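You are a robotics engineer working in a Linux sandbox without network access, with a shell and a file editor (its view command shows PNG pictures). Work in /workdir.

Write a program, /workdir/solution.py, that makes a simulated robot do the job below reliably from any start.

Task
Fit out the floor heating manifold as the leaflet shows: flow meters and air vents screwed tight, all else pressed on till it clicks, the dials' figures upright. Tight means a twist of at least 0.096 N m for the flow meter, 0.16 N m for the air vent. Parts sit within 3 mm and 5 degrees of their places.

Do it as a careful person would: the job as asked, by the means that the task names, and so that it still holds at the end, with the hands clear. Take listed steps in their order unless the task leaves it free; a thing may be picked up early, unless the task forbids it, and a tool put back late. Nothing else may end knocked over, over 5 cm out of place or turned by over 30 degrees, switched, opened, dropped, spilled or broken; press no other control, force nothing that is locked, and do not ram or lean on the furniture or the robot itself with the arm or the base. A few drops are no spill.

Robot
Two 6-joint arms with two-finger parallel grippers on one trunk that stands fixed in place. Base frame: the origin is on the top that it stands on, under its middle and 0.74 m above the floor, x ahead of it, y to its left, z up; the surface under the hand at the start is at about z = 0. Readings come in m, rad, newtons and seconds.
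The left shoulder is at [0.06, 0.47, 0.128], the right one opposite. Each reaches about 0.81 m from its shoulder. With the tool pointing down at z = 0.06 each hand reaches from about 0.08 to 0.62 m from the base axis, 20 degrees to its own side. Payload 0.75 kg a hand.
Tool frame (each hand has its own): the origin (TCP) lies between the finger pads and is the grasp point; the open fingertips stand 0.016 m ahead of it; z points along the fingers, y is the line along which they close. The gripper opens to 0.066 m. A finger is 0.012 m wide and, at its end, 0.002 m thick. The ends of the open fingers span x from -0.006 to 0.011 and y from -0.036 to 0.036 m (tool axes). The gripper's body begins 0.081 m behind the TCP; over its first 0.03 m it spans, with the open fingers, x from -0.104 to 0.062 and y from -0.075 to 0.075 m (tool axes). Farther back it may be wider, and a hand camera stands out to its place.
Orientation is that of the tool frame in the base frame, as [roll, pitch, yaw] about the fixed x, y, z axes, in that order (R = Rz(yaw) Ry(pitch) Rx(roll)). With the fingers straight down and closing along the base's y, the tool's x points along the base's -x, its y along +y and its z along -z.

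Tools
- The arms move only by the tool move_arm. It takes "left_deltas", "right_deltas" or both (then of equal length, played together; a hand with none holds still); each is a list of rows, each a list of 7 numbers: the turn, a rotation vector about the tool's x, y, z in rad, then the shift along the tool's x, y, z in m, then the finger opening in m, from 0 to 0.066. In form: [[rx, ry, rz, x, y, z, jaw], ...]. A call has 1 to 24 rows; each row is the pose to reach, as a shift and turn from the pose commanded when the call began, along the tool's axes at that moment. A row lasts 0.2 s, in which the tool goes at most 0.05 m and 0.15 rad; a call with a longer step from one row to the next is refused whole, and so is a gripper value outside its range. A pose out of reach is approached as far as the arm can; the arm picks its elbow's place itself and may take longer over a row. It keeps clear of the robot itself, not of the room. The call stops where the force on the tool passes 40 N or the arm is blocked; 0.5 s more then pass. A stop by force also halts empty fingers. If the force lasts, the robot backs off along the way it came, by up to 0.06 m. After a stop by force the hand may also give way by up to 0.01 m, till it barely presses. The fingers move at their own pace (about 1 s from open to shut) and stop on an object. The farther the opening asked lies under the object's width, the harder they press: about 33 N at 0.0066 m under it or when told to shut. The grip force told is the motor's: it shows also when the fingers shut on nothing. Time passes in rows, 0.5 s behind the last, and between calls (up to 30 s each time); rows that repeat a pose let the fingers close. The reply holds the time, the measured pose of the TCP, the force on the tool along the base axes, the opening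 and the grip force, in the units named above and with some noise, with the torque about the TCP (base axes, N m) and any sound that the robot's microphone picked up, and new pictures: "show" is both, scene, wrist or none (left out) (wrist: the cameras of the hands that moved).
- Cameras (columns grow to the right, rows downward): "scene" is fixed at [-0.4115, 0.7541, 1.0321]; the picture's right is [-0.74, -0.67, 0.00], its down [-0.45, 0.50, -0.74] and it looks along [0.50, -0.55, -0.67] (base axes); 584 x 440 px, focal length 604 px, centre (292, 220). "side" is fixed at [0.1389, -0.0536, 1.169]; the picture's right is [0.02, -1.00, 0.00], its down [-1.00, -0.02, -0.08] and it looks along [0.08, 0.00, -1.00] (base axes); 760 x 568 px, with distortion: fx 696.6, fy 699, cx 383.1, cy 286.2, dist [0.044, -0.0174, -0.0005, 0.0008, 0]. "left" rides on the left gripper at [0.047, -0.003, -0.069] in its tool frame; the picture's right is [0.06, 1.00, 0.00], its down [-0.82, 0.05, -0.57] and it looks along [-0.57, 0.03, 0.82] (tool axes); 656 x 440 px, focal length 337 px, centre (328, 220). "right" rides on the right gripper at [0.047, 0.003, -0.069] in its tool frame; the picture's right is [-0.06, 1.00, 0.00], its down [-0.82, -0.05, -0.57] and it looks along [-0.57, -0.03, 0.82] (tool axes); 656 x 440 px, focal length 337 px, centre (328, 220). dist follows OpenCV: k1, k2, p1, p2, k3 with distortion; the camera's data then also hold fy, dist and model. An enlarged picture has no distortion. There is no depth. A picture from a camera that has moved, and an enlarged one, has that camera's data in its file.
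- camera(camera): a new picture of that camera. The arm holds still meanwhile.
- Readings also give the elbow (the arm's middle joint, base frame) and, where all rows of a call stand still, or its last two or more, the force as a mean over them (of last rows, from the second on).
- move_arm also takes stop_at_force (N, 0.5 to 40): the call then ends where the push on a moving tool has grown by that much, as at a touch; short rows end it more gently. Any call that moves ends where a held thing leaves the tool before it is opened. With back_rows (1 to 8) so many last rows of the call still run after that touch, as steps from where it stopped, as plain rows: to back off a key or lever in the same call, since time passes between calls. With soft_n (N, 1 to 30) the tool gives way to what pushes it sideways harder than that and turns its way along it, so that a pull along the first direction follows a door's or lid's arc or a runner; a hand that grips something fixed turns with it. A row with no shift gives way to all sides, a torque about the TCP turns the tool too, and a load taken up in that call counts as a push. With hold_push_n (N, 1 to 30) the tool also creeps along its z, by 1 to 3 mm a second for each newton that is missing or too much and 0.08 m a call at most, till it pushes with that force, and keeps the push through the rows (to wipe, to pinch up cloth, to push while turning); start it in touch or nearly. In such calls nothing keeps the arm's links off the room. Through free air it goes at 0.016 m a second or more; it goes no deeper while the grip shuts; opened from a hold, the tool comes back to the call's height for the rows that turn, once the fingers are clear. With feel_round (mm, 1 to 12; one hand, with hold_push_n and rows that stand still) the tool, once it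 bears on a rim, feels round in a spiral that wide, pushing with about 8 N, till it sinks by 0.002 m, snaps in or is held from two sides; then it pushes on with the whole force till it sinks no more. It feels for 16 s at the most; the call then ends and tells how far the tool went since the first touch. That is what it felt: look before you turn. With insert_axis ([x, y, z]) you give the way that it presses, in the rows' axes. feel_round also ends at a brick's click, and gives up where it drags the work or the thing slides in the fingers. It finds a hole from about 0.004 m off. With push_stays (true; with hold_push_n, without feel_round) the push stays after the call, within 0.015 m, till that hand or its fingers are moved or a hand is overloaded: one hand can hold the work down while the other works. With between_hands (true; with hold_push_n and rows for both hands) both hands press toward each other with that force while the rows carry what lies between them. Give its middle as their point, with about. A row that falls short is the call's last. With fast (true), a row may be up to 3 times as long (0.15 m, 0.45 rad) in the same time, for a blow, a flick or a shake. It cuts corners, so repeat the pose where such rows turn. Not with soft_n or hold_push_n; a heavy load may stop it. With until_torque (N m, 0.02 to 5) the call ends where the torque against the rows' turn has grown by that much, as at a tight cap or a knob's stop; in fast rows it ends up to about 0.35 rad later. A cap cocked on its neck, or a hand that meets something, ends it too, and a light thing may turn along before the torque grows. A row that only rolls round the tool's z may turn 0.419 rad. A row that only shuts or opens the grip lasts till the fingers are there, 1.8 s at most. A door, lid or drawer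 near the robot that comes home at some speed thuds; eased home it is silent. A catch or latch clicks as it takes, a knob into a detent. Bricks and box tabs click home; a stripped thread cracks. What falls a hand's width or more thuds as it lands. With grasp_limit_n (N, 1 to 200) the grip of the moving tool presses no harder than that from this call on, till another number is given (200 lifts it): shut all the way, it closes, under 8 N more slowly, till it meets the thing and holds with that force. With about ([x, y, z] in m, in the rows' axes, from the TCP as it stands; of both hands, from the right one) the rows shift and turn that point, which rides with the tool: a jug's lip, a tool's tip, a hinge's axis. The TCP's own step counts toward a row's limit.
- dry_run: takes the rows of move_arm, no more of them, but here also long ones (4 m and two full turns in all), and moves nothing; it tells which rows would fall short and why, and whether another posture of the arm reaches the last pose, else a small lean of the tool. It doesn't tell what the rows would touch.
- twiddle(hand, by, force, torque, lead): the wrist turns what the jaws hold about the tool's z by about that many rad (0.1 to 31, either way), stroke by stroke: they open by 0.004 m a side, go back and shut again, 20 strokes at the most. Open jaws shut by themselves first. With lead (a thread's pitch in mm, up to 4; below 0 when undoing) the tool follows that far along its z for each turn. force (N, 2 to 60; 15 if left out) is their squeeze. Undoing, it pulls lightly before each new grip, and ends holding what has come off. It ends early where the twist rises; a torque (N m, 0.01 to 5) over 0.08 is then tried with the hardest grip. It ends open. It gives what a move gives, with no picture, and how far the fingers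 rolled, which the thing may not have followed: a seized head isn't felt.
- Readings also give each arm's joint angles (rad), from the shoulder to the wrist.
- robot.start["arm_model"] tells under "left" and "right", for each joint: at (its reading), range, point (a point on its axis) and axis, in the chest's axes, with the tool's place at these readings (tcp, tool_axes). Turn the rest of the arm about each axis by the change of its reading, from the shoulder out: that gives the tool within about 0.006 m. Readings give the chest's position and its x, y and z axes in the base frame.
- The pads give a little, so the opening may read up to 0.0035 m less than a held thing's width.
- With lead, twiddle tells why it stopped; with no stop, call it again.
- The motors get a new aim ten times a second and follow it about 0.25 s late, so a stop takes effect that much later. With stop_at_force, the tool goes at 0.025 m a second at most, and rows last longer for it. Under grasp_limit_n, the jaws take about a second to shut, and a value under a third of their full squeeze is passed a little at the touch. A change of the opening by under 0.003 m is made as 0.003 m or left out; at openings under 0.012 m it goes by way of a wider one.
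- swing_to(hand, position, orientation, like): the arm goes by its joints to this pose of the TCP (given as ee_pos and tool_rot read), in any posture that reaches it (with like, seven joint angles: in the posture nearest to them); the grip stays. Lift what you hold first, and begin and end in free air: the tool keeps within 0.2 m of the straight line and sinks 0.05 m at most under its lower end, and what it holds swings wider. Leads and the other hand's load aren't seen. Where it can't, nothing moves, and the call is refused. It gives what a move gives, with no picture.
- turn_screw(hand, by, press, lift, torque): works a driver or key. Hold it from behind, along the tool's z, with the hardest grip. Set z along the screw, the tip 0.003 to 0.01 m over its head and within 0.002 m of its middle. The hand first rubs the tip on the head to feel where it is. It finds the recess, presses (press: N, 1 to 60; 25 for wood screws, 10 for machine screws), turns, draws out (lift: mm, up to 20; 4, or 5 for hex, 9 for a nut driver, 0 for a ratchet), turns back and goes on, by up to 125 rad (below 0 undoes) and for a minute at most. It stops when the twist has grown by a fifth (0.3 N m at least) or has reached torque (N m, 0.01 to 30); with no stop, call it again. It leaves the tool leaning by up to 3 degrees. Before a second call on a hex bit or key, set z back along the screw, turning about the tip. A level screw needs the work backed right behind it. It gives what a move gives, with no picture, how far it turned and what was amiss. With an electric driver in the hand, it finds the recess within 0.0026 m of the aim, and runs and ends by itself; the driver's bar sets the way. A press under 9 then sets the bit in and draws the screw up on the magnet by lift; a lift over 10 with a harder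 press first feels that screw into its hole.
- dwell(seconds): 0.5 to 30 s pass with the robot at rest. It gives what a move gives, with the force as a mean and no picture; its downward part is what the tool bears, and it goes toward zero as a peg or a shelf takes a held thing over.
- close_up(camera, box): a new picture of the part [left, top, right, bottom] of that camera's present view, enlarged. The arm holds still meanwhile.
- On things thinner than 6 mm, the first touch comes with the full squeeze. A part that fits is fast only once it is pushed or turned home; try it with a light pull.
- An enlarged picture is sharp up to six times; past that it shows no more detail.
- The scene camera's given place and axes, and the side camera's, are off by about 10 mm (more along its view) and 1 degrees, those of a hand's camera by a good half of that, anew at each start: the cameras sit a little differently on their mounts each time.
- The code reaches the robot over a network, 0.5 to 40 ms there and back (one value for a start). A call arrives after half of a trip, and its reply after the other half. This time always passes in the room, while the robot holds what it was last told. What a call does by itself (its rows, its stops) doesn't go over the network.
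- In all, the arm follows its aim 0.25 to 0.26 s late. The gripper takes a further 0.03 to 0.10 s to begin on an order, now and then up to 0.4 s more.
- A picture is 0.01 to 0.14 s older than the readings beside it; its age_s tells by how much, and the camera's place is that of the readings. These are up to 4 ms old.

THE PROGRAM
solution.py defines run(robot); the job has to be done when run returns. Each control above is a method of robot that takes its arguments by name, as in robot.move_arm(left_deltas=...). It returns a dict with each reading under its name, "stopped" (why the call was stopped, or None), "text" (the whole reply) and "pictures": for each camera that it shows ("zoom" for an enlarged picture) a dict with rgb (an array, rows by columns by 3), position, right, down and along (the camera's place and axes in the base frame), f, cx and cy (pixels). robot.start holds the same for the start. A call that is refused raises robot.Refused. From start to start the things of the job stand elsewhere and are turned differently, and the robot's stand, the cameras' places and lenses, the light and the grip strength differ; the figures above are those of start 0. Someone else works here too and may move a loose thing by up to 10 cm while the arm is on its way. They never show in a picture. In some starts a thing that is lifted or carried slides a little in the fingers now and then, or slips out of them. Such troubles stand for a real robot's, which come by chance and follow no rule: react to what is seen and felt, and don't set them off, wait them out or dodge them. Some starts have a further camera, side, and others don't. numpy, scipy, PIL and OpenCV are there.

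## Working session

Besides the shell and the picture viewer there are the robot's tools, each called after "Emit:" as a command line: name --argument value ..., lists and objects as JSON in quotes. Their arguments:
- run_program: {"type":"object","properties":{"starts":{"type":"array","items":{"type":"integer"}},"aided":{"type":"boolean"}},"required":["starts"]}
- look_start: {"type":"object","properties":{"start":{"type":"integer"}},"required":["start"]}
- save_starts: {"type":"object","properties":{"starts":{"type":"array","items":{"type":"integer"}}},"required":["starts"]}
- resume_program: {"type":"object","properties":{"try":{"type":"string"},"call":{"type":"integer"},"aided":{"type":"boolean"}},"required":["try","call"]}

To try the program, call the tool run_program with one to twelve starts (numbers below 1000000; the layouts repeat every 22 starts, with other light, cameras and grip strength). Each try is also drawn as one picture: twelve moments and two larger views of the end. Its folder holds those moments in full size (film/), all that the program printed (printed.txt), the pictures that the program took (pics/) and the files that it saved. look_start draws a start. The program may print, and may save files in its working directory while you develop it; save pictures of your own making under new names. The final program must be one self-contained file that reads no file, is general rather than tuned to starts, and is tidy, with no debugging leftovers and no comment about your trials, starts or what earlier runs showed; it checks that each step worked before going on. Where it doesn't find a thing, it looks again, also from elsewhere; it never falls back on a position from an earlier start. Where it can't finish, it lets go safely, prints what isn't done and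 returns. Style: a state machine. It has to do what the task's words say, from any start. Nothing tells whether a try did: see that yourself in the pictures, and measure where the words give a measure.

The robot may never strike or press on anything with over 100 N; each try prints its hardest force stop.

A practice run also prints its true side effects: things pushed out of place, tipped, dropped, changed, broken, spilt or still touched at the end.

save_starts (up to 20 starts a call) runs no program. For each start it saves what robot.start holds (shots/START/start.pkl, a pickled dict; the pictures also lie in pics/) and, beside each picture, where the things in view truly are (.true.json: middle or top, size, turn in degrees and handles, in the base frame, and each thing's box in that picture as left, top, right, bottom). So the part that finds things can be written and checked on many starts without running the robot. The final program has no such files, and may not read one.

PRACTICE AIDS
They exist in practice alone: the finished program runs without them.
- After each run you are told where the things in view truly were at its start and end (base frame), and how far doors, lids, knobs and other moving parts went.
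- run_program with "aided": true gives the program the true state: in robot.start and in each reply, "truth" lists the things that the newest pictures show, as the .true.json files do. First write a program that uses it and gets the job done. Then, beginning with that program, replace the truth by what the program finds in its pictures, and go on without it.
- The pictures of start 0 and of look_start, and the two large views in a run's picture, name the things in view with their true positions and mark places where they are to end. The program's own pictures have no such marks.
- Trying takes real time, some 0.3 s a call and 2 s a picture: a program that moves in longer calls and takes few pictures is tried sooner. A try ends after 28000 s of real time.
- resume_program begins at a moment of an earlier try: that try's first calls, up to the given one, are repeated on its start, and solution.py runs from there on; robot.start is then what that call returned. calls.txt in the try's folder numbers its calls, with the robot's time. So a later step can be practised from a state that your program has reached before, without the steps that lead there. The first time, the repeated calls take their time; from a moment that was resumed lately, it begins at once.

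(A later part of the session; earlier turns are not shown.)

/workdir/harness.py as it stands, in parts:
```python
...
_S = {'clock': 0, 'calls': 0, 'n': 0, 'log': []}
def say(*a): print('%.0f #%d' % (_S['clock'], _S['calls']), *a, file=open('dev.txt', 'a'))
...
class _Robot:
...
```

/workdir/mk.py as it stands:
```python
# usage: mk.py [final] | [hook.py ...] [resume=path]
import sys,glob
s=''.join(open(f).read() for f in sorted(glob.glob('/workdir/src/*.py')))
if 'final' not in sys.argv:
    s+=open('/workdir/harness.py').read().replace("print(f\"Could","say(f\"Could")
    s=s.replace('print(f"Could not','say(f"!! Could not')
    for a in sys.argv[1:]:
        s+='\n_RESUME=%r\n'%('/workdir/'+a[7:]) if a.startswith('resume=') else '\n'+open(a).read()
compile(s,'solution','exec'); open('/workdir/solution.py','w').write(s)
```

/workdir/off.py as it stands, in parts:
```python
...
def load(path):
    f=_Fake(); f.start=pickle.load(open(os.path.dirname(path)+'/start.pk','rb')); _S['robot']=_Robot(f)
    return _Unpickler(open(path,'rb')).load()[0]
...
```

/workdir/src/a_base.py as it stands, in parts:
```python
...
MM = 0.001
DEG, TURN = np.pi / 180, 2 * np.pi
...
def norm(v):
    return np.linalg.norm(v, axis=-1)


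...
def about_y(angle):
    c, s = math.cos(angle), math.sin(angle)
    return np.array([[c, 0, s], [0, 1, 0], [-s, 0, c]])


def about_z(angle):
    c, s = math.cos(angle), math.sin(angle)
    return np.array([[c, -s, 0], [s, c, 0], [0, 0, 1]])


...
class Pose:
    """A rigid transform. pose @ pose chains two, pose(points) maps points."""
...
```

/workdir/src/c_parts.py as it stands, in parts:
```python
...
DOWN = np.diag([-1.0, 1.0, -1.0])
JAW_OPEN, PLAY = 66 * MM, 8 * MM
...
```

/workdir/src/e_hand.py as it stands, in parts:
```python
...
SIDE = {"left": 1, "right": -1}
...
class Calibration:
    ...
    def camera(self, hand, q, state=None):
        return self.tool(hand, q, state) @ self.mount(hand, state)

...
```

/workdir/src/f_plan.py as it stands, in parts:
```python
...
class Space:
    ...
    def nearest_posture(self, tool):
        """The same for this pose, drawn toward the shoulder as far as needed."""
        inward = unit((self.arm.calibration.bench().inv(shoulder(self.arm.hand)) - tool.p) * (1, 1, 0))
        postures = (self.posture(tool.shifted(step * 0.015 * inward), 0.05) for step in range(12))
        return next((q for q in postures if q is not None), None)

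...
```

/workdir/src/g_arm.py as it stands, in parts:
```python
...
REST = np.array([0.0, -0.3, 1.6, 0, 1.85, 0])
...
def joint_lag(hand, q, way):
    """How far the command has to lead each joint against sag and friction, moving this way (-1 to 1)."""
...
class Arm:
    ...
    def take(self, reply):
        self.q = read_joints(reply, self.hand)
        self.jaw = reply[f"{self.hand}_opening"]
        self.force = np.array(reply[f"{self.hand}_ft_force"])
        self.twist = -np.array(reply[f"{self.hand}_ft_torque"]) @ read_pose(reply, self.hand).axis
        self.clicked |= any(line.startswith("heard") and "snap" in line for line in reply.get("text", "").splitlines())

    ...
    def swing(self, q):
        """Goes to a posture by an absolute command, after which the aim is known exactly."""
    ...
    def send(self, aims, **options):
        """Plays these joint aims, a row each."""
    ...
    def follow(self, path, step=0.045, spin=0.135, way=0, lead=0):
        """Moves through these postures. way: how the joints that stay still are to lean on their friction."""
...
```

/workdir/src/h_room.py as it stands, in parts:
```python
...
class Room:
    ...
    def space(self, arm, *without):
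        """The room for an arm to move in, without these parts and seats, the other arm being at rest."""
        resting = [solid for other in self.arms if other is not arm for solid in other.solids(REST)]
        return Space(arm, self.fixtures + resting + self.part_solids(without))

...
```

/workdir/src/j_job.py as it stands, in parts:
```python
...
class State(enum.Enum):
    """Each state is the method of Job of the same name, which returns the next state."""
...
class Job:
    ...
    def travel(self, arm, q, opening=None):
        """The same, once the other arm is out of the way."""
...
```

```bash
cd /workdir && cat > t64.py <<'EOF'
import pickle,numpy as np,sys
np.set_printoptions(precision=2,suppress=True,linewidth=200)
for run in sys.argv[1:]:
    D=pickle.load(open(run+'/lash.pk','rb')); print(run)
    for j in range(6):
        R=[d for d in D if d[0]==j]; e0=R[0][3]; q0=R[0][1]
        dq=[];dt=[];oth=[]
        for _,q,aim,e,J,I,sh in R:
            W=np.linalg.cholesky(I+1e-3*np.eye(6)).T; a=W@J[:,j]; b=W@(e-e0)
            dq.append((q-q0)[j]); dt.append(a@b/(a@a)); oth.append(np.linalg.norm(b-a*dt[-1]))
        print(' j%d read'%(j+1),np.degrees(dq)); print('    err ',np.degrees(dt)); print('    rest',np.round(oth))
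EOF
python3 t64.py runs/029_start8 runs/029_start3
```

```text
runs/029_start8
 j1 read [0.   3.06 2.68 2.45 2.17 1.91 1.79 0.36 0.58 0.86 1.12 1.35 1.55]
    err  [ 0.   -1.   -0.32 -0.42 -0.33 -0.24 -0.29 -0.36 -0.44 -0.37 -0.43 -0.41 -0.43]
    rest [ 0.  3.  6.  4.  3. 18. 11. 13.  2. 13.  4.  6.  3.]
 j2 read [ 0.    2.25  2.07  1.98  1.18  1.13  0.98 -0.08 -0.09 -0.06  0.16  1.29  1.27]
    err  [ 0.   -0.5  -0.3  -0.19 -0.3  -0.32 -0.16 -0.24 -0.36 -0.34 -0.31 -0.35 -0.26]
    rest [ 0. 10.  4. 16.  2.  5. 10.  4.  5.  1.  4.  2.  3.]
 j3 read [0.   2.89 3.15 2.36 3.12 1.94 2.45 1.5  0.87 1.51 2.48 1.55 2.59]
    err  [ 0.   -0.4  -0.19 -0.06 -0.31 -0.13 -0.23 -0.21 -0.19 -0.32 -0.38 -0.22 -0.22]
    rest [ 0.  7.  6. 10.  3.  8.  4.  6.  5.  7.  3.  4.  4.]
 j4 read [0.   4.26 3.51 3.47 3.13 2.61 2.51 0.31 1.1  1.19 1.64 1.84 2.38]
    err  [ 0.   -0.91 -0.08 -0.25 -0.25 -0.13 -0.22 -0.22 -0.53 -0.24 -0.23 -0.34 -0.31]
    rest [ 0.  3.  6.  2. 12.  2.  2.  7.  2.  5.  9.  6.  5.]
 j5 read [0.   3.36 3.24 2.86 2.86 2.24 1.65 0.45 0.1  1.02 1.05 2.02 1.53]
    err  [ 0.   -0.44 -0.06 -0.07 -0.09  0.04 -0.04  0.44 -0.29 -0.03 -0.08 -0.05 -0.11]
    rest [ 0.  3.  4.  4.  4.  2.  2. 12.  6.  4.  6.  2.  4.]
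 j6 read [0.   4.66 3.95 3.87 3.56 3.26 2.7  0.84 1.1  1.48 1.86 2.36 2.69]
    err  [ 0.   -0.34  0.14 -0.19 -0.08 -0.03  0.05  0.03 -0.21 -0.16 -0.26 -0.15 -0.03]
    rest [ 0. 13.  9.  9.  9. 13.  7. 13. 10. 12.  9. 12.  8.]
runs/029_start3
 j1 read [0.   2.9  2.3  2.23 2.01 1.97 1.63 0.38 0.62 0.95 0.99 1.24 1.64]
    err  [ 0.   -0.6  -0.21 -0.26 -0.19 -0.24 -0.19 -0.11 -0.3  -0.34 -0.26 -0.32 -0.32]
    rest [0. 5. 4. 6. 9. 5. 6. 4. 8. 4. 6. 4. 6.]
 j2 read [0.   3.06 2.88 2.81 2.6  2.15 1.59 0.37 0.38 0.41 0.51 1.09 1.76]
    err  [ 0.   -0.09 -0.03 -0.06  0.05 -0.14 -0.12 -0.1  -0.1  -0.13 -0.14 -0.06 -0.17]
    rest [0. 7. 3. 6. 7. 3. 5. 4. 7. 5. 4. 8. 3.]
 j3 read [0.   3.75 2.98 3.64 3.4  2.64 2.54 1.07 1.22 1.45 1.82 2.79 2.63]
    err  [ 0.   -0.25  0.07 -0.03  0.03 -0.04 -0.01  0.18 -0.16  0.02  0.02 -0.04 -0.01]
    rest [0. 5. 8. 7. 8. 7. 7. 9. 2. 3. 6. 6. 5.]
 j4 read [0.   4.33 3.69 3.63 3.19 2.75 2.36 0.42 1.09 1.39 1.67 1.72 2.54]
    err  [ 0.   -0.57 -0.09 -0.3  -0.25 -0.26 -0.23 -0.14 -0.29 -0.31 -0.31 -0.35 -0.33]
    rest [ 0. 11.  9.  8.  5. 12.  2. 15. 17.  5.  7. 21.  2.]
 j5 read [0.   4.35 3.53 3.72 3.19 3.31 2.26 0.8  0.58 1.68 1.36 1.98 2.82]
    err  [ 0.   -0.11 -0.02  0.03 -0.05  0.03 -0.05  0.23 -0.08 -0.01 -0.15 -0.05 -0.24]
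    rest [0. 5. 7. 6. 3. 8. 2. 9. 4. 5. 1. 3. 4.]
 j6 read [0.   4.37 3.59 3.58 3.17 3.04 2.48 0.54 0.78 1.21 1.6  1.96 2.35]
    err  [ 0.   -0.33  0.21 -0.06 -0.07 -0.03 -0.03 -0.02 -0.1  -0.01 -0.07 -0.03 -0.02]
    rest [ 0. 12.  4.  5.  5.  3.  4.  6.  4.  2.  3.  3.  3.]
```

```bash
cd /workdir && cat > h_lash.py <<'EOF'
def _HOOK(job,state,nxt):
    room=job.room; np.set_printoptions(precision=2)
    arm=room.arms[1]
    tool=Pose(np.array([-20,-20,230])*MM,about_z(25*DEG)@DOWN@about_y(10*DEG))
    q0=room.space(arm).nearest_posture(tool); job.travel(arm,q0,JAW_OPEN)
    for j,d in ((2,-1.5),(2,1.2),(2,.9),(2,.7),(2,.5),(2,.3),(2,0),(0,-1.5),(0,1.2),(0,.9),(0,20),(0,0),(5,60),(5,0)):
        q=q0+np.eye(6)[j]*d*DEG; arm.follow([q]); t0=_S['clock']; say(j,d,'aim',(arm.aim-q)/DEG); say('   end ',(arm.q-q)/DEG)
        r=room.robot.camera(camera=arm.hand)
        if 'right_ee_pos' in r: arm.take(r); say('   cam ',(arm.q-q)/DEG,r['pictures'][arm.hand].get('age_s'),round(_S['clock']-t0,2))
        else: say(list(r),list(r['pictures'][arm.hand]))
        for k in range(3):
            arm.take(room.robot.dwell(seconds=.5)); say('   dwl ',(arm.q-q)/DEG)
    return State.END
EOF
python3 mk.py h_lash.py; ls runs/029_start8/j*
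```

```text
runs/029_start8/j0000.pk
```

Emit:
run_program --starts '[8,2]' --aided true

```text
start 8: the program ran to its end; ended at 97 s after 90 calls; force stops 0; side effects: none; picture: runs/030_start8/film.png
truly, at the start (base frame, m): flow meter middle [0.238, 0.311, 0.011], turned 151.0 degrees; locking collar middle [0.114, -0.184, 0.008], turned -118.0 degrees; adapter ring middle [0.185, -0.155, 0.006], turned 154.0 degrees; valve actuator middle [0.146, -0.337, 0.026], turned -67.0 degrees; flow meter middle [0.41, 0.203, 0.011], turned 66.0 degrees; locking collar middle [0.337, -0.435, 0.008], turned 175.0 degrees; adapter ring middle [0.155, 0.047, 0.006], turned -176.0 degrees; valve actuator middle [0.439, -0.435, 0.026], turned 141.0 degrees; flow meter middle [0.256, -0.016, 0.02], turned -153.0 degrees; locking collar middle [0.549, -0.089, 0.008], turned 109.0 degrees; adapter ring middle [0.326, -0.37, 0.006], turned 19.0 degrees; valve actuator middle [0.537, -0.24, 0.026], turned -180.0 degrees; flow meter middle [0.544, 0.359, 0.011], turned 16.0 degrees; locking collar middle [0.305, -0.289, 0.008], turned 35.0 degrees; adapter ring middle [0.192, -0.233, 0.006], turned 155.0 degrees; valve actuator middle [0.452, -0.322, 0.026], turned -47.0 degrees
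truly, at the end (base frame, m): flow meter middle [0.238, 0.311, 0.011], turned 151.0 degrees; locking collar middle [0.114, -0.184, 0.008], turned -118.0 degrees; adapter ring middle [0.185, -0.155, 0.006], turned 154.0 degrees; valve actuator middle [0.146, -0.337, 0.026], turned -67.0 degrees; flow meter middle [0.41, 0.203, 0.011], turned 66.0 degrees; locking collar middle [0.337, -0.435, 0.008], turned 175.0 degrees; adapter ring middle [0.155, 0.047, 0.006], turned -176.0 degrees; valve actuator middle [0.439, -0.435, 0.026], turned 141.0 degrees; flow meter middle [0.256, -0.016, 0.02], turned -153.0 degrees; locking collar middle [0.549, -0.089, 0.008], turned 109.0 degrees; adapter ring middle [0.326, -0.37, 0.006], turned 19.0 degrees; valve actuator middle [0.537, -0.24, 0.026], turned -180.0 degrees; flow meter middle [0.544, 0.359, 0.011], turned 16.0 degrees; locking collar middle [0.305, -0.289, 0.008], turned 35.0 degrees; adapter ring middle [0.192, -0.233, 0.006], turned 155.0 degrees; valve actuator middle [0.452, -0.322, 0.026], turned -47.0 degrees

start 2: the program ran to its end; ended at 94 s after 88 calls; force stops 0; side effects: none; picture: runs/030_start2/film.png
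truly, at the start (base frame, m): flow meter middle [0.232, -0.095, 0.011], turned -168.0 degrees; locking collar middle [0.661, -0.338, 0.008], turned -58.0 degrees; adapter ring middle [0.433, -0.395, 0.006], turned -165.0 degrees; valve actuator middle [0.342, -0.375, 0.026], turned -8.0 degrees; flow meter middle [0.315, 0.272, 0.011], turned 7.0 degrees; locking collar middle [0.492, -0.35, 0.008], turned 171.0 degrees; adapter ring middle [0.257, -0.539, 0.006], turned 29.0 degrees; valve actuator middle [0.177, -0.195, 0.026], turned -150.0 degrees; flow meter middle [0.539, 0.158, 0.011], turned 64.0 degrees; locking collar middle [0.414, -0.468, 0.008], turned 91.0 degrees; adapter ring middle [0.194, -0.337, 0.006], turned -41.0 degrees; valve actuator middle [0.638, -0.409, 0.026], turned 178.0 degrees; flow meter middle [0.51, -0.134, 0.011], turned 76.0 degrees; locking collar middle [0.434, -0.582, 0.008], turned 14.0 degrees; adapter ring middle [0.514, -0.242, 0.006], turned 161.0 degrees; valve actuator middle [0.56, -0.466, 0.026], turned 53.0 degrees
truly, at the end (base frame, m): flow meter middle [0.232, -0.095, 0.011], turned -168.0 degrees; locking collar middle [0.661, -0.338, 0.008], turned -58.0 degrees; adapter ring middle [0.433, -0.395, 0.006], turned -165.0 degrees; valve actuator middle [0.342, -0.375, 0.026], turned -8.0 degrees; flow meter middle [0.315, 0.272, 0.011], turned 7.0 degrees; locking collar middle [0.492, -0.35, 0.008], turned 171.0 degrees; adapter ring middle [0.257, -0.539, 0.006], turned 29.0 degrees; valve actuator middle [0.177, -0.195, 0.026], turned -150.0 degrees; flow meter middle [0.539, 0.158, 0.011], turned 64.0 degrees; locking collar middle [0.414, -0.468, 0.008], turned 91.0 degrees; adapter ring middle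 [0.194, -0.337, 0.006], turned -41.0 degrees; valve actuator middle [0.638, -0.409, 0.026], turned 178.0 degrees; flow meter middle [0.51, -0.134, 0.011], turned 76.0 degrees; locking collar middle [0.434, -0.582, 0.008], turned 14.0 degrees; adapter ring middle [0.514, -0.242, 0.006], turned 161.0 degrees; valve actuator middle [0.56, -0.466, 0.026], turned 53.0 degrees
```

```bash
cd /workdir && tail -n +14 runs/030_start8/dev.txt | cut -c1-150 | head -90; tail -n +14 runs/030_start2/dev.txt | cut -c1-150 | head -50;  cat runs/028_start*/pics/000_left.json | grep -o '"age_s": [0-9.]*' | tr '\n' ' '
```

```text
23 #18     scan missing [2, 1, 0, 0, 3, 0, 0] interest 711 + ['flow meter [ 45. 223.  11.] tilt 96 d4.4', 'red dial [227. 309.  15.] tilt 0 d8.2'] - [
41 #21 2 -1.5 aim [-0.1  -0.3  -0.97  0.02  0.18 -0.04]
41 #21    end  [-0.    0.45 -0.88  0.23  0.57  0.16]
41 #22 ['stopped', 'text', 'taken', 'truth', 'pictures'] ['position', 'right', 'down', 'along', 'f', 'cx', 'cy', 'age_s', 'rgb']
42 #23    dwl  [ 0.02  0.45 -1.   -0.05  0.57  0.09]
43 #24    dwl  [ 0.02  0.49 -1.08 -0.05  0.59  0.1 ]
44 #25    dwl  [ 0.02  0.49 -1.09 -0.05  0.59  0.1 ]
44 #26 2 1.2 aim [-0.01 -2.07  0.02  0.06 -0.24 -0.1 ]
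44 #26    end  [ 0.01  0.19 -0.24  0.    0.06  0.09]
44 #27 ['stopped', 'text', 'taken', 'truth', 'pictures'] ['position', 'right', 'down', 'along', 'f', 'cx', 'cy', 'age_s', 'rgb']
45 #28    dwl  [ 0.01 -0.06  0.18  0.   -0.12  0.11]
46 #29    dwl  [ 0.   -0.09  0.19 -0.   -0.12  0.11]
47 #30    dwl  [ 0.01 -0.12  0.23  0.   -0.12  0.11]
48 #31 2 0.9 aim [-0.   -0.72 -0.97  0.02  0.14 -0.12]
48 #31    end  [-0.01 -0.03 -0.73  0.04  0.37 -0.17]
48 #32 ['stopped', 'text', 'taken', 'truth', 'pictures'] ['position', 'right', 'down', 'along', 'f', 'cx', 'cy', 'age_s', 'rgb']
49 #33    dwl  [ 0.01 -0.02 -0.54 -0.    0.09 -0.19]
50 #34    dwl  [ 0.01 -0.02 -0.54 -0.    0.09 -0.19]
51 #35    dwl  [ 0.01 -0.01 -0.54 -0.    0.09 -0.19]
52 #36 2 0.7 aim [-0.   -1.14  0.02  0.02 -0.09  0.19]
52 #36    end  [ 0.01 -0.02  0.34  0.02 -0.16  0.18]
52 #37 ['stopped', 'text', 'taken', 'truth', 'pictures'] ['position', 'right', 'down', 'along', 'f', 'cx', 'cy', 'age_s', 'rgb']
53 #38    dwl  [ 0.01 -0.02  0.35  0.08 -0.11  0.23]
54 #39    dwl  [ 0.02 -0.02  0.35  0.08 -0.11  0.24]
55 #40    dwl  [ 0.02 -0.01  0.31  0.09 -0.09  0.24]
56 #41 2 0.5 aim [-0.01 -1.15 -0.97 -0.06  0.1  -0.23]
56 #41    end  [ 0.   -0.02 -0.55 -0.08 -0.01 -0.16]
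56 #42 ['stopped', 'text', 'taken', 'truth', 'pictures'] ['position', 'right', 'down', 'along', 'f', 'cx', 'cy', 'age_s', 'rgb']
57 #43    dwl  [-0.   -0.03 -0.44 -0.08 -0.12 -0.17]
58 #44    dwl  [-0.   -0.03 -0.43 -0.08 -0.12 -0.17]
59 #45    dwl  [-0.   -0.03 -0.43 -0.08 -0.12 -0.17]
60 #46 2 0.3 aim [ 0.   -1.06  0.02  0.09  0.13  0.17]
60 #46    end  [-0.02 -0.08  0.12  0.08  0.05 -0.19]
60 #47 ['stopped', 'text', 'taken', 'truth', 'pictures'] ['position', 'right', 'down', 'along', 'f', 'cx', 'cy', 'age_s', 'rgb']
61 #48    dwl  [-0.03 -0.06  0.14  0.12  0.09 -0.18]
62 #49    dwl  [-0.03 -0.06  0.15  0.12  0.09 -0.18]
63 #50    dwl  [-0.03 -0.09  0.23  0.12  0.05 -0.18]
64 #51 2 0 aim [ 0.01 -0.84 -0.97 -0.09 -0.05  0.18]
64 #51    end  [ 0.01 -0.09 -0.64  0.02  0.09  0.12]
64 #52 ['stopped', 'text', 'taken', 'truth', 'pictures'] ['position', 'right', 'down', 'along', 'f', 'cx', 'cy', 'age_s', 'rgb']
65 #53    dwl  [-0.01 -0.09 -0.64  0.07 -0.15  0.19]
66 #54    dwl  [-0.01 -0.1  -0.6   0.07 -0.17  0.18]
67 #55    dwl  [-0.01 -0.09 -0.6   0.06 -0.18  0.18]
67 #56 0 -1.5 aim [-0.1  -0.83  0.02 -0.04  0.2  -0.19]
67 #56    end  [-0.13 -0.11 -0.34  0.03  0.09 -0.13]
67 #57 ['stopped', 'text', 'taken', 'truth', 'pictures'] ['position', 'right', 'down', 'along', 'f', 'cx', 'cy', 'age_s', 'rgb']
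68 #58    dwl  [-0.11 -0.12 -0.26 -0.04  0.17 -0.18]
69 #59    dwl  [-0.12 -0.1  -0.24 -0.03  0.19 -0.17]
70 #60    dwl  [-0.15 -0.08 -0.24 -0.03  0.17 -0.2 ]
71 #61 0 1.2 aim [ 0.1  -0.89  0.02  0.05 -0.18  0.2 ]
71 #61    end  [ 0.2   0.08  0.21  0.01 -0.25  0.03]
71 #62 ['stopped', 'text', 'taken', 'truth', 'pictures'] ['position', 'right', 'down', 'along', 'f', 'cx', 'cy', 'age_s', 'rgb']
72 #63    dwl  [ 0.22  0.07  0.32  0.01 -0.36  0.03]
73 #64    dwl  [ 0.22  0.    0.44  0.   -0.4   0.03]
74 #65    dwl  [ 0.22 -0.02  0.45  0.   -0.38  0.03]
75 #66 0 0.9 aim [-0.1  -1.13 -0.97  0.01  0.25 -0.04]
75 #66    end  [ 0.1  -0.02 -0.02 -0.19  0.05  0.03]
75 #67 ['stopped', 'text', 'taken', 'truth', 'pictures'] ['position', 'right', 'down', 'along', 'f', 'cx', 'cy', 'age_s', 'rgb']
76 #68    dwl  [ 0.08 -0.03 -0.34 -0.14  0.06  0.09]
77 #69    dwl  [ 0.08 -0.04 -0.34 -0.14  0.07  0.09]
78 #70    dwl  [ 0.08 -0.05 -0.35 -0.14  0.08  0.09]
79 #71 0 20 aim [ 0.1  -0.98  0.02  0.14 -0.08 -0.09]
79 #71    end  [ 0.34  0.38  0.34  0.09 -0.17  0.05]
79 #72 ['stopped', 'text', 'taken', 'truth', 'pictures'] ['position', 'right', 'down', 'along', 'f', 'cx', 'cy', 'age_s', 'rgb']
80 #73    dwl  [ 0.2   0.39  0.35  0.11 -0.15  0.04]
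81 #74    dwl  [ 0.2   0.42  0.28  0.11 -0.11  0.04]
82 #75    dwl  [ 0.2   0.41  0.27  0.11 -0.11  0.04]
84 #76 0 0 aim [-0.1  -2.07 -0.97 -0.08  0.12 -0.05]
84 #76    end  [-0.49 -1.08  0.07 -0.13 -0.06 -0.15]
84 #77 ['stopped', 'text', 'taken', 'truth', 'pictures'] ['position', 'right', 'down', 'along', 'f', 'cx', 'cy', 'age_s', 'rgb']
85 #78    dwl  [-0.18 -1.1   0.11 -0.24 -0.07 -0.17]
86 #79    dwl  [-0.18 -1.11  0.11 -0.24 -0.07 -0.17]
87 #80    dwl  [-0.18 -1.11  0.1  -0.24 -0.06 -0.17]
89 #81 5 60 aim [ 0.08 -0.3  -0.68  0.18  0.11  0.24]
89 #81    end  [ 0.08  0.39 -0.55  0.14  0.23 -0.13]
89 #82 ['stopped', 'text', 'taken', 'truth', 'pictures'] ['position', 'right', 'down', 'along', 'f', 'cx', 'cy', 'age_s', 'rgb']
90 #83    dwl  [ 0.09  0.4  -0.55  0.1   0.22 -0.14]
91 #84    dwl  [ 0.09  0.38 -0.47  0.1   0.18 -0.14]
92 #85    dwl  [ 0.1   0.38 -0.46  0.1   0.17 -0.14]
94 #86 5 0 aim [-0.04 -2.07  0.02 -0.07 -0.18 -0.23]
94 #86    end  [ 0.   -0.31  0.36 -0.04 -0.2   0.13]
94 #87 ['stopped', 'text', 'taken', 'truth', 'pictures'] ['position', 'right', 'down', 'along', 'f', 'cx', 'cy', 'age_s', 'rgb']
95 #88    dwl  [ 0.01 -0.31 -0.05 -0.08  0.22 -0.06]
96 #89    dwl  [ 0.01 -0.33 -0.07 -0.1   0.21 -0.03]
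97 #90    dwl  [ 0.01 -0.34 -0.07 -0.1   0.22 -0.03]
97 #90 {'troute': 0, 'tfollow': 0, 'tlook': 3, 'tscan': 12} cpu 17
38 #19 2 -1.5 aim [-0.08 -0.68 -1.   -0.17  0.05 -0.06]
38 #19    end  [ 0.12  0.06  0.3  -0.14 -0.03 -0.04]
38 #20 ['stopped', 'text', 'taken', 'truth', 'pictures'] ['position', 'right', 'down', 'along', 'f', 'cx', 'cy', 'age_s', 'rgb']
39 #21    dwl  [ 0.1   0.07  0.21 -0.1  -0.06 -0.04]
40 #22    dwl  [ 0.07  0.05  0.19 -0.11 -0.07 -0.06]
41 #23    dwl  [ 0.08  0.02  0.2  -0.11 -0.07 -0.06]
41 #24 2 1.2 aim [-0.04 -1.13  0.02  0.1   0.1   0.06]
41 #24    end  [ 0.08  0.02 -0.19 -0.17 -0.07 -0.06]
41 #25 ['stopped', 'text', 'taken', 'truth', 'pictures'] ['position', 'right', 'down', 'along', 'f', 'cx', 'cy', 'age_s', 'rgb']
42 #26    dwl  [ 0.07  0.01 -0.1  -0.14 -0.06 -0.06]
43 #27    dwl  [ 0.07  0.01 -0.08 -0.14 -0.06 -0.06]
44 #28    dwl  [ 0.06  0.02 -0.07 -0.13 -0.04 -0.07]
45 #29 2 0.9 aim [-0.03 -1.14 -0.99  0.12  0.07  0.07]
45 #29    end  [ 0.05 -0.02  0.04  0.08  0.12 -0.09]
45 #30 ['stopped', 'text', 'taken', 'truth', 'pictures'] ['position', 'right', 'down', 'along', 'f', 'cx', 'cy', 'age_s', 'rgb']
46 #31    dwl  [ 0.05 -0.04 -0.    0.01  0.09 -0.1 ]
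47 #32    dwl  [ 0.06 -0.03 -0.06  0.    0.05 -0.1 ]
48 #33    dwl  [ 0.07 -0.03 -0.06  0.01  0.05 -0.09]
49 #34 2 0.7 aim [-0.03 -0.95 -0.8   0.   -0.04  0.09]
49 #34    end  [ 0.04 -0.03  0.08  0.   -0.19 -0.07]
49 #35 ['stopped', 'text', 'taken', 'truth', 'pictures'] ['position', 'right', 'down', 'along', 'f', 'cx', 'cy', 'age_s', 'rgb']
50 #36    dwl  [ 0.07 -0.02  0.03 -0.08 -0.27 -0.1 ]
51 #37    dwl  [ 0.07 -0.03  0.02 -0.08 -0.26 -0.1 ]
52 #38    dwl  [ 0.04 -0.03  0.02  0.   -0.25 -0.11]
53 #39 2 0.5 aim [-0.02 -0.96 -0.97  0.    0.27  0.11]
53 #39    end  [ 0.06 -0.11  0.16 -0.04 -0.15 -0.09]
53 #40 ['stopped', 'text', 'taken', 'truth', 'pictures'] ['position', 'right', 'down', 'along', 'f', 'cx', 'cy', 'age_s', 'rgb']
54 #41    dwl  [ 0.04 -0.1   0.05 -0.01 -0.09 -0.06]
55 #42    dwl  [ 0.03 -0.11  0.03 -0.01 -0.08 -0.06]
56 #43    dwl  [ 0.05 -0.12  0.02 -0.01 -0.07 -0.05]
56 #44 2 0.3 aim [-0.02 -0.63 -0.98  0.02  0.09  0.05]
56 #44    end  [ 0.02 -0.11 -0.04 -0.   -0.07 -0.06]
56 #45 ['stopped', 'text', 'taken', 'truth', 'pictures'] ['position', 'right', 'down', 'along', 'f', 'cx', 'cy', 'age_s', 'rgb']
57 #46    dwl  [ 0.03 -0.13 -0.07 -0.03 -0.11 -0.06]
58 #47    dwl  [ 0.03 -0.06 -0.18 -0.03 -0.07 -0.05]
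60 #48    dwl  [ 0.03 -0.07 -0.18 -0.03 -0.06 -0.05]
60 #49 2 0 aim [-0.01 -0.82 -0.75  0.03  0.08  0.05]
60 #49    end  [ 0.03 -0.04 -0.1  -0.02  0.12 -0.04]
60 #50 ['stopped', 'text', 'taken', 'truth', 'pictures'] ['position', 'right', 'down', 'along', 'f', 'cx', 'cy', 'age_s', 'rgb']
61 #51    dwl  [ 0.04 -0.04 -0.14 -0.03  0.11 -0.04]
62 #52    dwl  [ 0.04 -0.03 -0.16 -0.03  0.11 -0.04]
63 #53    dwl  [ 0.03 -0.01 -0.24 -0.03  0.15 -0.04]
64 #54 0 -1.5 aim [-0.1  -1.03  0.02  0.04 -0.15  0.04]
64 #54    end  [-0.11 -0.05 -0.16  0.07  0.11 -0.08]
64 #55 ['stopped', 'text', 'taken', 'truth', 'pictures'] ['position', 'right', 'down', 'along', 'f', 'cx', 'cy', 'age_s', 'rgb']
65 #56    dwl  [-0.13 -0.04 -0.15  0.06  0.1  -0.13]
66 #57    dwl  [-0.15 -0.03 -0.14  0.08  0.11 -0.1 ]
67 #58    dwl  [-0.14 -0.02 -0.13  0.08  0.11 -0.1 ]
68 #59 0 1.2 aim [ 0.1  -0.97 -0.21 -0.07 -0.1   0.1 ]
68 #59    end  [ 0.24 -0.02 -0.07 -0.12  0.03  0.17]
"age_s": 0.042 "age_s": 0.025 "age_s": 0.106 "age_s": 0.053 "age_s": 0.043 "age_s": 0.02 "age_s": 0.039 "age_s": 0.102 "age_s": 0.049 "age_s": 0.038 "age_s": 0.026 "age_s": 0.116 
```

```bash
cd /workdir && cat > h_fric.py <<'EOF'
def run(robot):
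    R=_S['robot']=_Robot(robot); job=Job(R); room=job.room; np.set_printoptions(precision=2); out=[]
    for arm in room.arms:
        arm.swing(arm.q)
        for q0 in (np.array([-.6*SIDE[arm.hand],-.2,1.4,0,1.6,0]),np.array([-.8*SIDE[arm.hand],.25,.9,.3,1.5,1.])):
            job.arm=arm; arm.follow([q0])
            for rows in (8,8,2):
                for sgn in (-1,1):
                    w=sgn*np.array([1,1,-1,1,1,1]); aim=q0+w*.025+joint_lag(arm.hand,q0,0)
                    arm.send([*np.linspace(arm.aim,aim,rows+1)[1:]]); a=arm.q.copy()
                    arm.send([aim]); b=arm.q.copy()
                    g=joint_lag(arm.hand,b,0); f=joint_lag(arm.hand,b,1)-g
                    out.append((arm.hand,rows,w,(aim-a-g),(aim-b-g),f))
        arm.follow([REST])
    _pk.dump(out,open('fric.pk','wb'))
EOF
python3 mk.py h_fric.py
cat > t65.py <<'EOF'
import pickle,numpy as np,sys
np.set_printoptions(precision=2,suppress=True,linewidth=200)
for run in sys.argv[1:]:
    D=pickle.load(open(run+'/fric.pk','rb')); print(run)
    for k in range(0,len(D),2):
        a,b=D[k],D[k+1]
        if k%6==0: continue
        print('  ',a[0][0],a[1],'scale end',(b[3]-a[3])/2*b[2]/b[5],'settled',(b[4]-a[4])/2*b[2]/b[5],'bias',np.degrees((a[4]+b[4])/2))
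EOF
```

```text
(no output)
```

Emit:
run_program --starts '[8,3,2,4,10]' --aided true

```text
start 8: the program ran to its end; ended at 74 s after 56 calls; force stops 0; side effects: none; picture: runs/031_start8/film.png
truly, at the start (base frame, m): flow meter middle [0.238, 0.311, 0.011], turned 151.0 degrees; locking collar middle [0.114, -0.184, 0.008], turned -118.0 degrees; adapter ring middle [0.185, -0.155, 0.006], turned 154.0 degrees; valve actuator middle [0.146, -0.337, 0.026], turned -67.0 degrees; flow meter middle [0.41, 0.203, 0.011], turned 66.0 degrees; locking collar middle [0.337, -0.435, 0.008], turned 175.0 degrees; adapter ring middle [0.155, 0.047, 0.006], turned -176.0 degrees; valve actuator middle [0.439, -0.435, 0.026], turned 141.0 degrees; flow meter middle [0.256, -0.016, 0.02], turned -153.0 degrees; locking collar middle [0.549, -0.089, 0.008], turned 109.0 degrees; adapter ring middle [0.326, -0.37, 0.006], turned 19.0 degrees; valve actuator middle [0.537, -0.24, 0.026], turned -180.0 degrees; flow meter middle [0.544, 0.359, 0.011], turned 16.0 degrees; locking collar middle [0.305, -0.289, 0.008], turned 35.0 degrees; adapter ring middle [0.192, -0.233, 0.006], turned 155.0 degrees; valve actuator middle [0.452, -0.322, 0.026], turned -47.0 degrees
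truly, at the end (base frame, m): flow meter middle [0.238, 0.311, 0.011], turned 151.0 degrees; locking collar middle [0.114, -0.184, 0.008], turned -118.0 degrees; adapter ring middle [0.185, -0.155, 0.006], turned 154.0 degrees; valve actuator middle [0.146, -0.337, 0.026], turned -67.0 degrees; flow meter middle [0.41, 0.203, 0.011], turned 66.0 degrees; locking collar middle [0.337, -0.435, 0.008], turned 175.0 degrees; adapter ring middle [0.155, 0.047, 0.006], turned -176.0 degrees; valve actuator middle [0.439, -0.435, 0.026], turned 141.0 degrees; flow meter middle [0.256, -0.016, 0.02], turned -153.0 degrees; locking collar middle [0.549, -0.089, 0.008], turned 109.0 degrees; adapter ring middle [0.326, -0.37, 0.006], turned 19.0 degrees; valve actuator middle [0.537, -0.24, 0.026], turned -180.0 degrees; flow meter middle [0.544, 0.359, 0.011], turned 16.0 degrees; locking collar middle [0.305, -0.289, 0.008], turned 35.0 degrees; adapter ring middle [0.192, -0.233, 0.006], turned 155.0 degrees; valve actuator middle [0.452, -0.322, 0.026], turned -47.0 degrees

start 3: the program ran to its end; ended at 74 s after 56 calls; force stops 0; side effects: none; picture: runs/031_start3/film.png
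truly, at the start (base frame, m): flow meter middle [0.44, 0.086, 0.011], turned -13.0 degrees; locking collar middle [0.302, -0.321, 0.008], turned -170.0 degrees; adapter ring middle [0.462, -0.11, 0.006], turned 163.0 degrees; valve actuator middle [0.117, -0.164, 0.026], turned -53.0 degrees; flow meter middle [0.53, 0.269, 0.011], turned -70.0 degrees; locking collar middle [0.259, -0.423, 0.008], turned -54.0 degrees; adapter ring middle [0.1, -0.285, 0.006], turned 122.0 degrees; valve actuator middle [0.321, -0.241, 0.026], turned -123.0 degrees; flow meter middle [0.183, 0.09, 0.011], turned 145.0 degrees; locking collar middle [0.393, -0.286, 0.008], turned 81.0 degrees; adapter ring middle [0.232, -0.255, 0.006], turned 175.0 degrees; valve actuator middle [0.472, -0.318, 0.026], turned -67.0 degrees; flow meter middle [0.506, 0.155, 0.011], turned 97.0 degrees; locking collar middle [0.461, -0.178, 0.008], turned 91.0 degrees; adapter ring middle [0.521, -0.238, 0.006], turned -70.0 degrees; valve actuator middle [0.477, -0.455, 0.026], turned 76.0 degrees
truly, at the end (base frame, m): flow meter middle [0.44, 0.086, 0.011], turned -13.0 degrees; locking collar middle [0.302, -0.321, 0.008], turned -170.0 degrees; adapter ring middle [0.462, -0.11, 0.006], turned 163.0 degrees; valve actuator middle [0.117, -0.164, 0.026], turned -53.0 degrees; flow meter middle [0.53, 0.269, 0.011], turned -70.0 degrees; locking collar middle [0.259, -0.423, 0.008], turned -54.0 degrees; adapter ring middle [0.1, -0.285, 0.006], turned 122.0 degrees; valve actuator middle [0.321, -0.241, 0.026], turned -123.0 degrees; flow meter middle [0.183, 0.09, 0.011], turned 145.0 degrees; locking collar middle [0.393, -0.286, 0.008], turned 81.0 degrees; adapter ring middle [0.232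, -0.255, 0.006], turned 175.0 degrees; valve actuator middle [0.472, -0.318, 0.026], turned -67.0 degrees; flow meter middle [0.506, 0.155, 0.011], turned 97.0 degrees; locking collar middle [0.461, -0.178, 0.008], turned 91.0 degrees; adapter ring middle [0.521, -0.238, 0.006], turned -70.0 degrees; valve actuator middle [0.477, -0.455, 0.026], turned 76.0 degrees

start 2: the program ran to its end; ended at 74 s after 56 calls; force stops 0; side effects: none; picture: runs/031_start2/film.png
truly, at the start (base frame, m): flow meter middle [0.232, -0.095, 0.011], turned -168.0 degrees; locking collar middle [0.661, -0.338, 0.008], turned -58.0 degrees; adapter ring middle [0.433, -0.395, 0.006], turned -165.0 degrees; valve actuator middle [0.342, -0.375, 0.026], turned -8.0 degrees; flow meter middle [0.315, 0.272, 0.011], turned 7.0 degrees; locking collar middle [0.492, -0.35, 0.008], turned 171.0 degrees; adapter ring middle [0.257, -0.539, 0.006], turned 29.0 degrees; valve actuator middle [0.177, -0.195, 0.026], turned -150.0 degrees; flow meter middle [0.539, 0.158, 0.011], turned 64.0 degrees; locking collar middle [0.414, -0.468, 0.008], turned 91.0 degrees; adapter ring middle [0.194, -0.337, 0.006], turned -41.0 degrees; valve actuator middle [0.638, -0.409, 0.026], turned 178.0 degrees; flow meter middle [0.51, -0.134, 0.011], turned 76.0 degrees; locking collar middle [0.434, -0.582, 0.008], turned 14.0 degrees; adapter ring middle [0.514, -0.242, 0.006], turned 161.0 degrees; valve actuator middle [0.56, -0.466, 0.026], turned 53.0 degrees
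truly, at the end (base frame, m): flow meter middle [0.232, -0.095, 0.011], turned -168.0 degrees; locking collar middle [0.661, -0.338, 0.008], turned -58.0 degrees; adapter ring middle [0.433, -0.395, 0.006], turned -165.0 degrees; valve actuator middle [0.342, -0.375, 0.026], turned -8.0 degrees; flow meter middle [0.315, 0.272, 0.011], turned 7.0 degrees; locking collar middle [0.492, -0.35, 0.008], turned 171.0 degrees; adapter ring middle [0.257, -0.539, 0.006], turned 29.0 degrees; valve actuator middle [0.177, -0.195, 0.026], turned -150.0 degrees; flow meter middle [0.539, 0.158, 0.011], turned 64.0 degrees; locking collar middle [0.414, -0.468, 0.008], turned 91.0 degrees; adapter ring middle [0.194, -0.337, 0.006], turned -41.0 degrees; valve actuator middle [0.638, -0.409, 0.026], turned 178.0 degrees; flow meter middle [0.51, -0.134, 0.011], turned 76.0 degrees; locking collar middle [0.434, -0.582, 0.008], turned 14.0 degrees; adapter ring middle [0.514, -0.242, 0.006], turned 161.0 degrees; valve actuator middle [0.56, -0.466, 0.026], turned 53.0 degrees

start 4: the program ran to its end; ended at 74 s after 56 calls; force stops 0; side effects: none; picture: runs/031_start4/film.png
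truly, at the start (base frame, m): flow meter middle [0.008, 0.325, 0.011], turned -150.0 degrees; locking collar middle [0.207, -0.458, 0.008], turned 112.0 degrees; adapter ring middle [0.162, -0.191, 0.006], turned -75.0 degrees; valve actuator middle [0.35, -0.322, 0.026], turned -63.0 degrees; flow meter middle [0.191, 0.018, 0.011], turned 177.0 degrees; locking collar middle [0.46, 0.03, 0.008], turned 19.0 degrees; adapter ring middle [0.12, 0.041, 0.006], turned 177.0 degrees; valve actuator middle [0.333, -0.443, 0.026], turned 174.0 degrees; flow meter middle [0.384, 0.238, 0.011], turned -90.0 degrees; locking collar middle [0.41, -0.235, 0.008], turned -85.0 degrees; adapter ring middle [0.494, -0.192, 0.006], turned 160.0 degrees; valve actuator middle [0.652, -0.28, 0.026], turned -14.0 degrees; flow meter middle [0.451, 0.142, 0.011], turned 29.0 degrees; locking collar middle [0.468, -0.086, 0.008], turned 84.0 degrees; adapter ring middle [0.029, -0.169, 0.006], turned 37.0 degrees; valve actuator middle [0.609, -0.374, 0.026], turned 18.0 degrees
truly, at the end (base frame, m): flow meter middle [0.008, 0.325, 0.011], turned -150.0 degrees; locking collar middle [0.207, -0.458, 0.008], turned 112.0 degrees; adapter ring middle [0.162, -0.191, 0.006], turned -75.0 degrees; valve actuator middle [0.35, -0.322, 0.026], turned -63.0 degrees; flow meter middle [0.191, 0.018, 0.011], turned 177.0 degrees; locking collar middle [0.46, 0.03, 0.008], turned 19.0 degrees; adapter ring middle [0.12, 0.041, 0.006], turned 177.0 degrees; valve actuator middle [0.333, -0.443, 0.026], turned 174.0 degrees; flow meter middle [0.384, 0.238, 0.011], turned -90.0 degrees; locking collar middle [0.41, -0.235, 0.008], turned -85.0 degrees; adapter ring middle [0.494,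 -0.192, 0.006], turned 160.0 degrees; valve actuator middle [0.652, -0.28, 0.026], turned -14.0 degrees; flow meter middle [0.451, 0.142, 0.011], turned 29.0 degrees; locking collar middle [0.468, -0.086, 0.008], turned 84.0 degrees; adapter ring middle [0.029, -0.169, 0.006], turned 37.0 degrees; valve actuator middle [0.609, -0.374, 0.026], turned 18.0 degrees

start 10: the program ran to its end; ended at 75 s after 56 calls; force stops 0; side effects: none; picture: runs/031_start10/film.png
truly, at the start (base frame, m): flow meter middle [0.166, -0.031, 0.011], turned 95.0 degrees; locking collar middle [0.24, -0.124, 0.008], turned -43.0 degrees; adapter ring middle [0.108, -0.284, 0.006], turned -54.0 degrees; valve actuator middle [0.397, -0.479, 0.026], turned -145.0 degrees; flow meter middle [0.535, -0.035, 0.011], turned 17.0 degrees; locking collar middle [0.215, -0.009, 0.008], turned -165.0 degrees; adapter ring middle [0.277, -0.639, 0.006], turned 70.0 degrees; valve actuator middle [0.365, -0.613, 0.026], turned -157.0 degrees; flow meter middle [0.351, 0.275, 0.011], turned 107.0 degrees; locking collar middle [0.514, -0.169, 0.008], turned -96.0 degrees; adapter ring middle [0.309, -0.402, 0.006], turned 113.0 degrees; valve actuator middle [0.51, -0.419, 0.026], turned 133.0 degrees; flow meter middle [0.398, 0.301, 0.011], turned 52.0 degrees; locking collar middle [0.467, -0.344, 0.008], turned -70.0 degrees; adapter ring middle [0.47, -0.56, 0.006], turned -134.0 degrees; valve actuator middle [0.678, -0.497, 0.026], turned 107.0 degrees
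truly, at the end (base frame, m): flow meter middle [0.166, -0.031, 0.011], turned 95.0 degrees; locking collar middle [0.24, -0.124, 0.008], turned -43.0 degrees; adapter ring middle [0.108, -0.284, 0.006], turned -54.0 degrees; valve actuator middle [0.397, -0.479, 0.026], turned -145.0 degrees; flow meter middle [0.535, -0.035, 0.011], turned 17.0 degrees; locking collar middle [0.215, -0.009, 0.008], turned -165.0 degrees; adapter ring middle [0.277, -0.639, 0.006], turned 70.0 degrees; valve actuator middle [0.365, -0.613, 0.026], turned -157.0 degrees; flow meter middle [0.351, 0.275, 0.011], turned 107.0 degrees; locking collar middle [0.514, -0.169, 0.008], turned -96.0 degrees; adapter ring middle [0.309, -0.402, 0.006], turned 113.0 degrees; valve actuator middle [0.51, -0.419, 0.026], turned 133.0 degrees; flow meter middle [0.398, 0.301, 0.011], turned 52.0 degrees; locking collar middle [0.467, -0.344, 0.008], turned -70.0 degrees; adapter ring middle [0.47, -0.56, 0.006], turned -134.0 degrees; valve actuator middle [0.678, -0.497, 0.026], turned 107.0 degrees
```

```bash
cd /workdir && python3 t65.py runs/031_start*
```

```text
runs/031_start10
   l 8 scale end [ 2.93  0.96  0.69 -0.08  1.01  0.96] settled [ 2.88  0.95  0.66 -0.09  1.    0.95] bias [-0.03 -0.09  0.22 -0.06 -0.18 -0.1 ]
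   l 2 scale end [1.71 1.32 1.11 1.07 1.56 0.74] settled [1.57 1.23 0.98 0.84 1.5  0.69] bias [ 0.02  0.21 -0.24 -0.04  0.09 -0.01]
   l 8 scale end [1.51 1.01 0.65 1.18 1.17 0.29] settled [ 1.35  0.67 -0.09  0.99 -0.17  0.35] bias [-0.   -0.03  0.07 -0.    0.01 -0.13]
   l 2 scale end [-0.41  0.92  0.56  2.06  0.57  0.63] settled [-0.56  0.84  0.35  1.56  0.36  0.23] bias [ 0.05  0.04 -0.16 -0.18  0.17  0.13]
   r 8 scale end [-0.39  1.1   1.24  1.56  0.97 -0.34] settled [-0.59  1.06  1.13  1.54  1.02 -0.31] bias [ 0.08  0.04  0.07  0.11  0.05 -0.  ]
   r 2 scale end [1.39 1.15 1.27 1.07 1.21 0.91] settled [1.19 1.15 1.24 1.05 1.2  0.77] bias [ 0.11  0.14 -0.07 -0.15  0.02  0.19]
   r 8 scale end [1.97 0.96 1.13 0.28 0.61 0.65] settled [1.92 0.95 1.07 0.28 0.52 0.62] bias [ 0.13  0.05 -0.15 -0.12  0.13  0.14]
   r 2 scale end [1.19 0.95 1.16 0.53 0.67 0.54] settled [0.82 0.85 0.83 0.6  0.15 0.15] bias [-0.02  0.04 -0.11 -0.04  0.16  0.03]
runs/031_start2
   l 8 scale end [1.68 1.03 0.88 0.57 1.15 0.11] settled [1.62 0.98 0.78 0.57 1.09 0.09] bias [ 0.13 -0.01  0.19 -0.09 -0.05  0.12]
   l 2 scale end [0.76 1.25 1.31 0.81 1.74 0.2 ] settled [0.68 1.2  1.18 0.2  1.76 0.32] bias [ 0.13  0.09 -0.13 -0.01  0.23  0.08]
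   l 8 scale end [0.59 1.06 1.09 1.23 1.2  0.58] settled [0.48 1.02 1.04 1.41 1.07 0.33] bias [ 0.08  0.06 -0.11 -0.15  0.13  0.16]
   l 2 scale end [0.27 1.22 1.45 0.86 1.81 1.  ] settled [0.18 1.15 1.32 0.88 1.77 0.92] bias [ 0.07  0.1  -0.16 -0.04  0.03  0.18]
   r 8 scale end [0.65 1.22 1.03 1.14 0.72 0.23] settled [ 0.63  1.05  0.89  0.63  0.61 -0.06] bias [-0.06  0.04  0.03  0.02  0.08  0.06]
   r 2 scale end [2.09 1.   1.17 0.57 1.06 0.62] settled [2.02 0.91 1.01 0.33 0.79 0.68] bias [ 0.02 -0.02  0.14  0.03 -0.1   0.09]
   r 8 scale end [1.21 0.97 0.84 0.48 0.57 0.06] settled [ 1.08  0.96  0.83  0.52  0.59 -0.05] bias [ 0.04  0.02 -0.04 -0.01  0.    0.14]
   r 2 scale end [-0.23  1.18  1.54  1.22  1.7   0.57] settled [-0.17  1.02  1.1   1.07  1.13  0.1 ] bias [ 0.07  0.06 -0.14  0.03  0.26  0.04]
runs/031_start3
   l 8 scale end [ 3.9   1.15  1.27 -0.3   1.35  1.63] settled [ 3.76  1.1   1.21 -0.27  1.15  1.51] bias [ 0.17  0.1  -0.01 -0.16  0.19  0.23]
   l 2 scale end [2.01 1.23 1.16 1.17 0.9  1.47] settled [2.05 0.98 0.93 0.67 0.36 1.21] bias [ 0.02 -0.13  0.36  0.06 -0.19  0.07]
   l 8 scale end [0.47 0.95 0.77 0.86 0.91 0.15] settled [0.41 0.92 0.74 0.85 0.92 0.13] bias [ 0.16  0.02 -0.18 -0.12  0.14  0.05]
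   l 2 scale end [-0.04  1.11  1.11  1.1   0.6   0.61] settled [0.05 1.05 1.04 0.46 0.44 0.59] bias [ 0.09  0.24 -0.52 -0.09  0.38  0.13]
   r 8 scale end [-0.82  0.99  0.82  1.97  0.79 -0.44] settled [-0.78  0.88  0.67  1.92  0.73 -0.43] bias [-0.24  0.15 -0.16  0.1   0.3  -0.15]
   r 2 scale end [3.02 1.12 1.19 0.09 1.89 1.34] settled [2.72 0.91 0.88 0.09 1.37 1.24] bias [-0.27  0.06 -0.11  0.    0.06 -0.1 ]
   r 8 scale end [ 0.76  1.06  0.94  1.59  0.95 -0.13] settled [ 0.67  0.99  0.83  1.05  0.64 -0.03] bias [-0.12  0.06 -0.13  0.15  0.21 -0.07]
   r 2 scale end [-0.44  1.16  1.17  1.45  1.71  0.04] settled [-0.5   1.11  0.97  1.51  1.52 -0.18] bias [-0.12  0.04 -0.09  0.01  0.23 -0.  ]
runs/031_start4
   l 8 scale end [0.9  0.99 0.78 0.88 0.83 0.44] settled [0.96 0.95 0.7  0.31 0.79 0.69] bias [-0.03 -0.02  0.13 -0.06 -0.06 -0.19]
   l 2 scale end [0.57 1.34 1.55 0.71 1.52 0.88] settled [0.65 1.3  1.51 0.21 1.51 0.89] bias [-0.36  0.14 -0.12  0.2   0.09 -0.42]
   l 8 scale end [1.21 0.99 1.1  0.76 1.04 0.72] settled [1.14 0.92 0.84 0.65 0.66 0.47] bias [ 0.06 -0.13  0.14  0.02 -0.07 -0.07]
   l 2 scale end [-0.39  1.34  1.61  1.62  1.68  0.92] settled [-0.46  1.34  1.55  1.54  1.72  0.65] bias [-0.28  0.07  0.15  0.18  0.04 -0.28]
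   r 8 scale end [1.4  1.28 1.35 0.78 1.52 1.28] settled [1.35 1.2  1.25 0.9  1.54 0.79] bias [ 0.11  0.03 -0.07 -0.06  0.14  0.01]
   r 2 scale end [2.2  1.15 1.04 0.17 0.33 1.65] settled [ 2.13  1.06  0.81 -0.07  0.03  1.47] bias [ 0.06  0.03  0.16  0.05 -0.13  0.05]
   r 8 scale end [1.53 1.43 1.84 1.4  1.31 1.09] settled [1.51 1.42 1.81 1.4  1.31 1.08] bias [ 0.02  0.   -0.03  0.09  0.09  0.16]
   r 2 scale end [1.89 0.92 0.82 0.72 0.92 1.65] settled [1.79 0.9  0.73 0.75 0.86 1.52] bias [ 0.3   0.   -0.05 -0.21  0.15  0.17]
runs/031_start8
   l 8 scale end [0.88 0.9  0.78 1.49 1.02 0.79] settled [0.85 0.9  0.77 1.48 1.02 0.78] bias [-0.02  0.03  0.08  0.06  0.04  0.16]
   l 2 scale end [1.   0.84 0.71 1.42 0.65 0.7 ] settled [0.89 0.76 0.58 0.91 0.4  0.46] bias [ 0.08  0.03  0.07  0.07 -0.   -0.03]
   l 8 scale end [1.37 1.13 1.11 0.6  1.12 0.68] settled [1.32 1.1  1.04 0.42 1.01 0.72] bias [ 0.15 -0.06  0.1  -0.2  -0.19  0.19]
   l 2 scale end [1.24 0.93 0.67 0.37 0.84 0.85] settled [1.22 0.92 0.63 0.27 0.72 0.87] bias [-0.03 -0.    0.18  0.15 -0.1  -0.13]
   r 8 scale end [1.31 0.87 0.56 0.76 0.07 1.02] settled [1.11 0.86 0.56 0.5  0.29 1.04] bias [0.08 0.03 0.07 0.09 0.06 0.1 ]
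   r 2 scale end [0.4  1.27 1.08 1.13 1.06 1.08] settled [0.39 1.23 0.98 0.65 0.97 0.98] bias [-0.02  0.07  0.09  0.08  0.02 -0.07]
   r 8 scale end [ 0.57  1.19  1.12  1.49  0.83 -0.06] settled [ 0.37  1.14  1.01  1.49  0.78 -0.13] bias [ 0.04 -0.09  0.16  0.1  -0.06  0.03]
   r 2 scale end [0.19 1.07 0.81 0.97 0.74 0.48] settled [0.39 0.91 0.48 0.49 0.33 0.48] bias [ 0.05  0.26 -0.52  0.04  0.36 -0.04]
```

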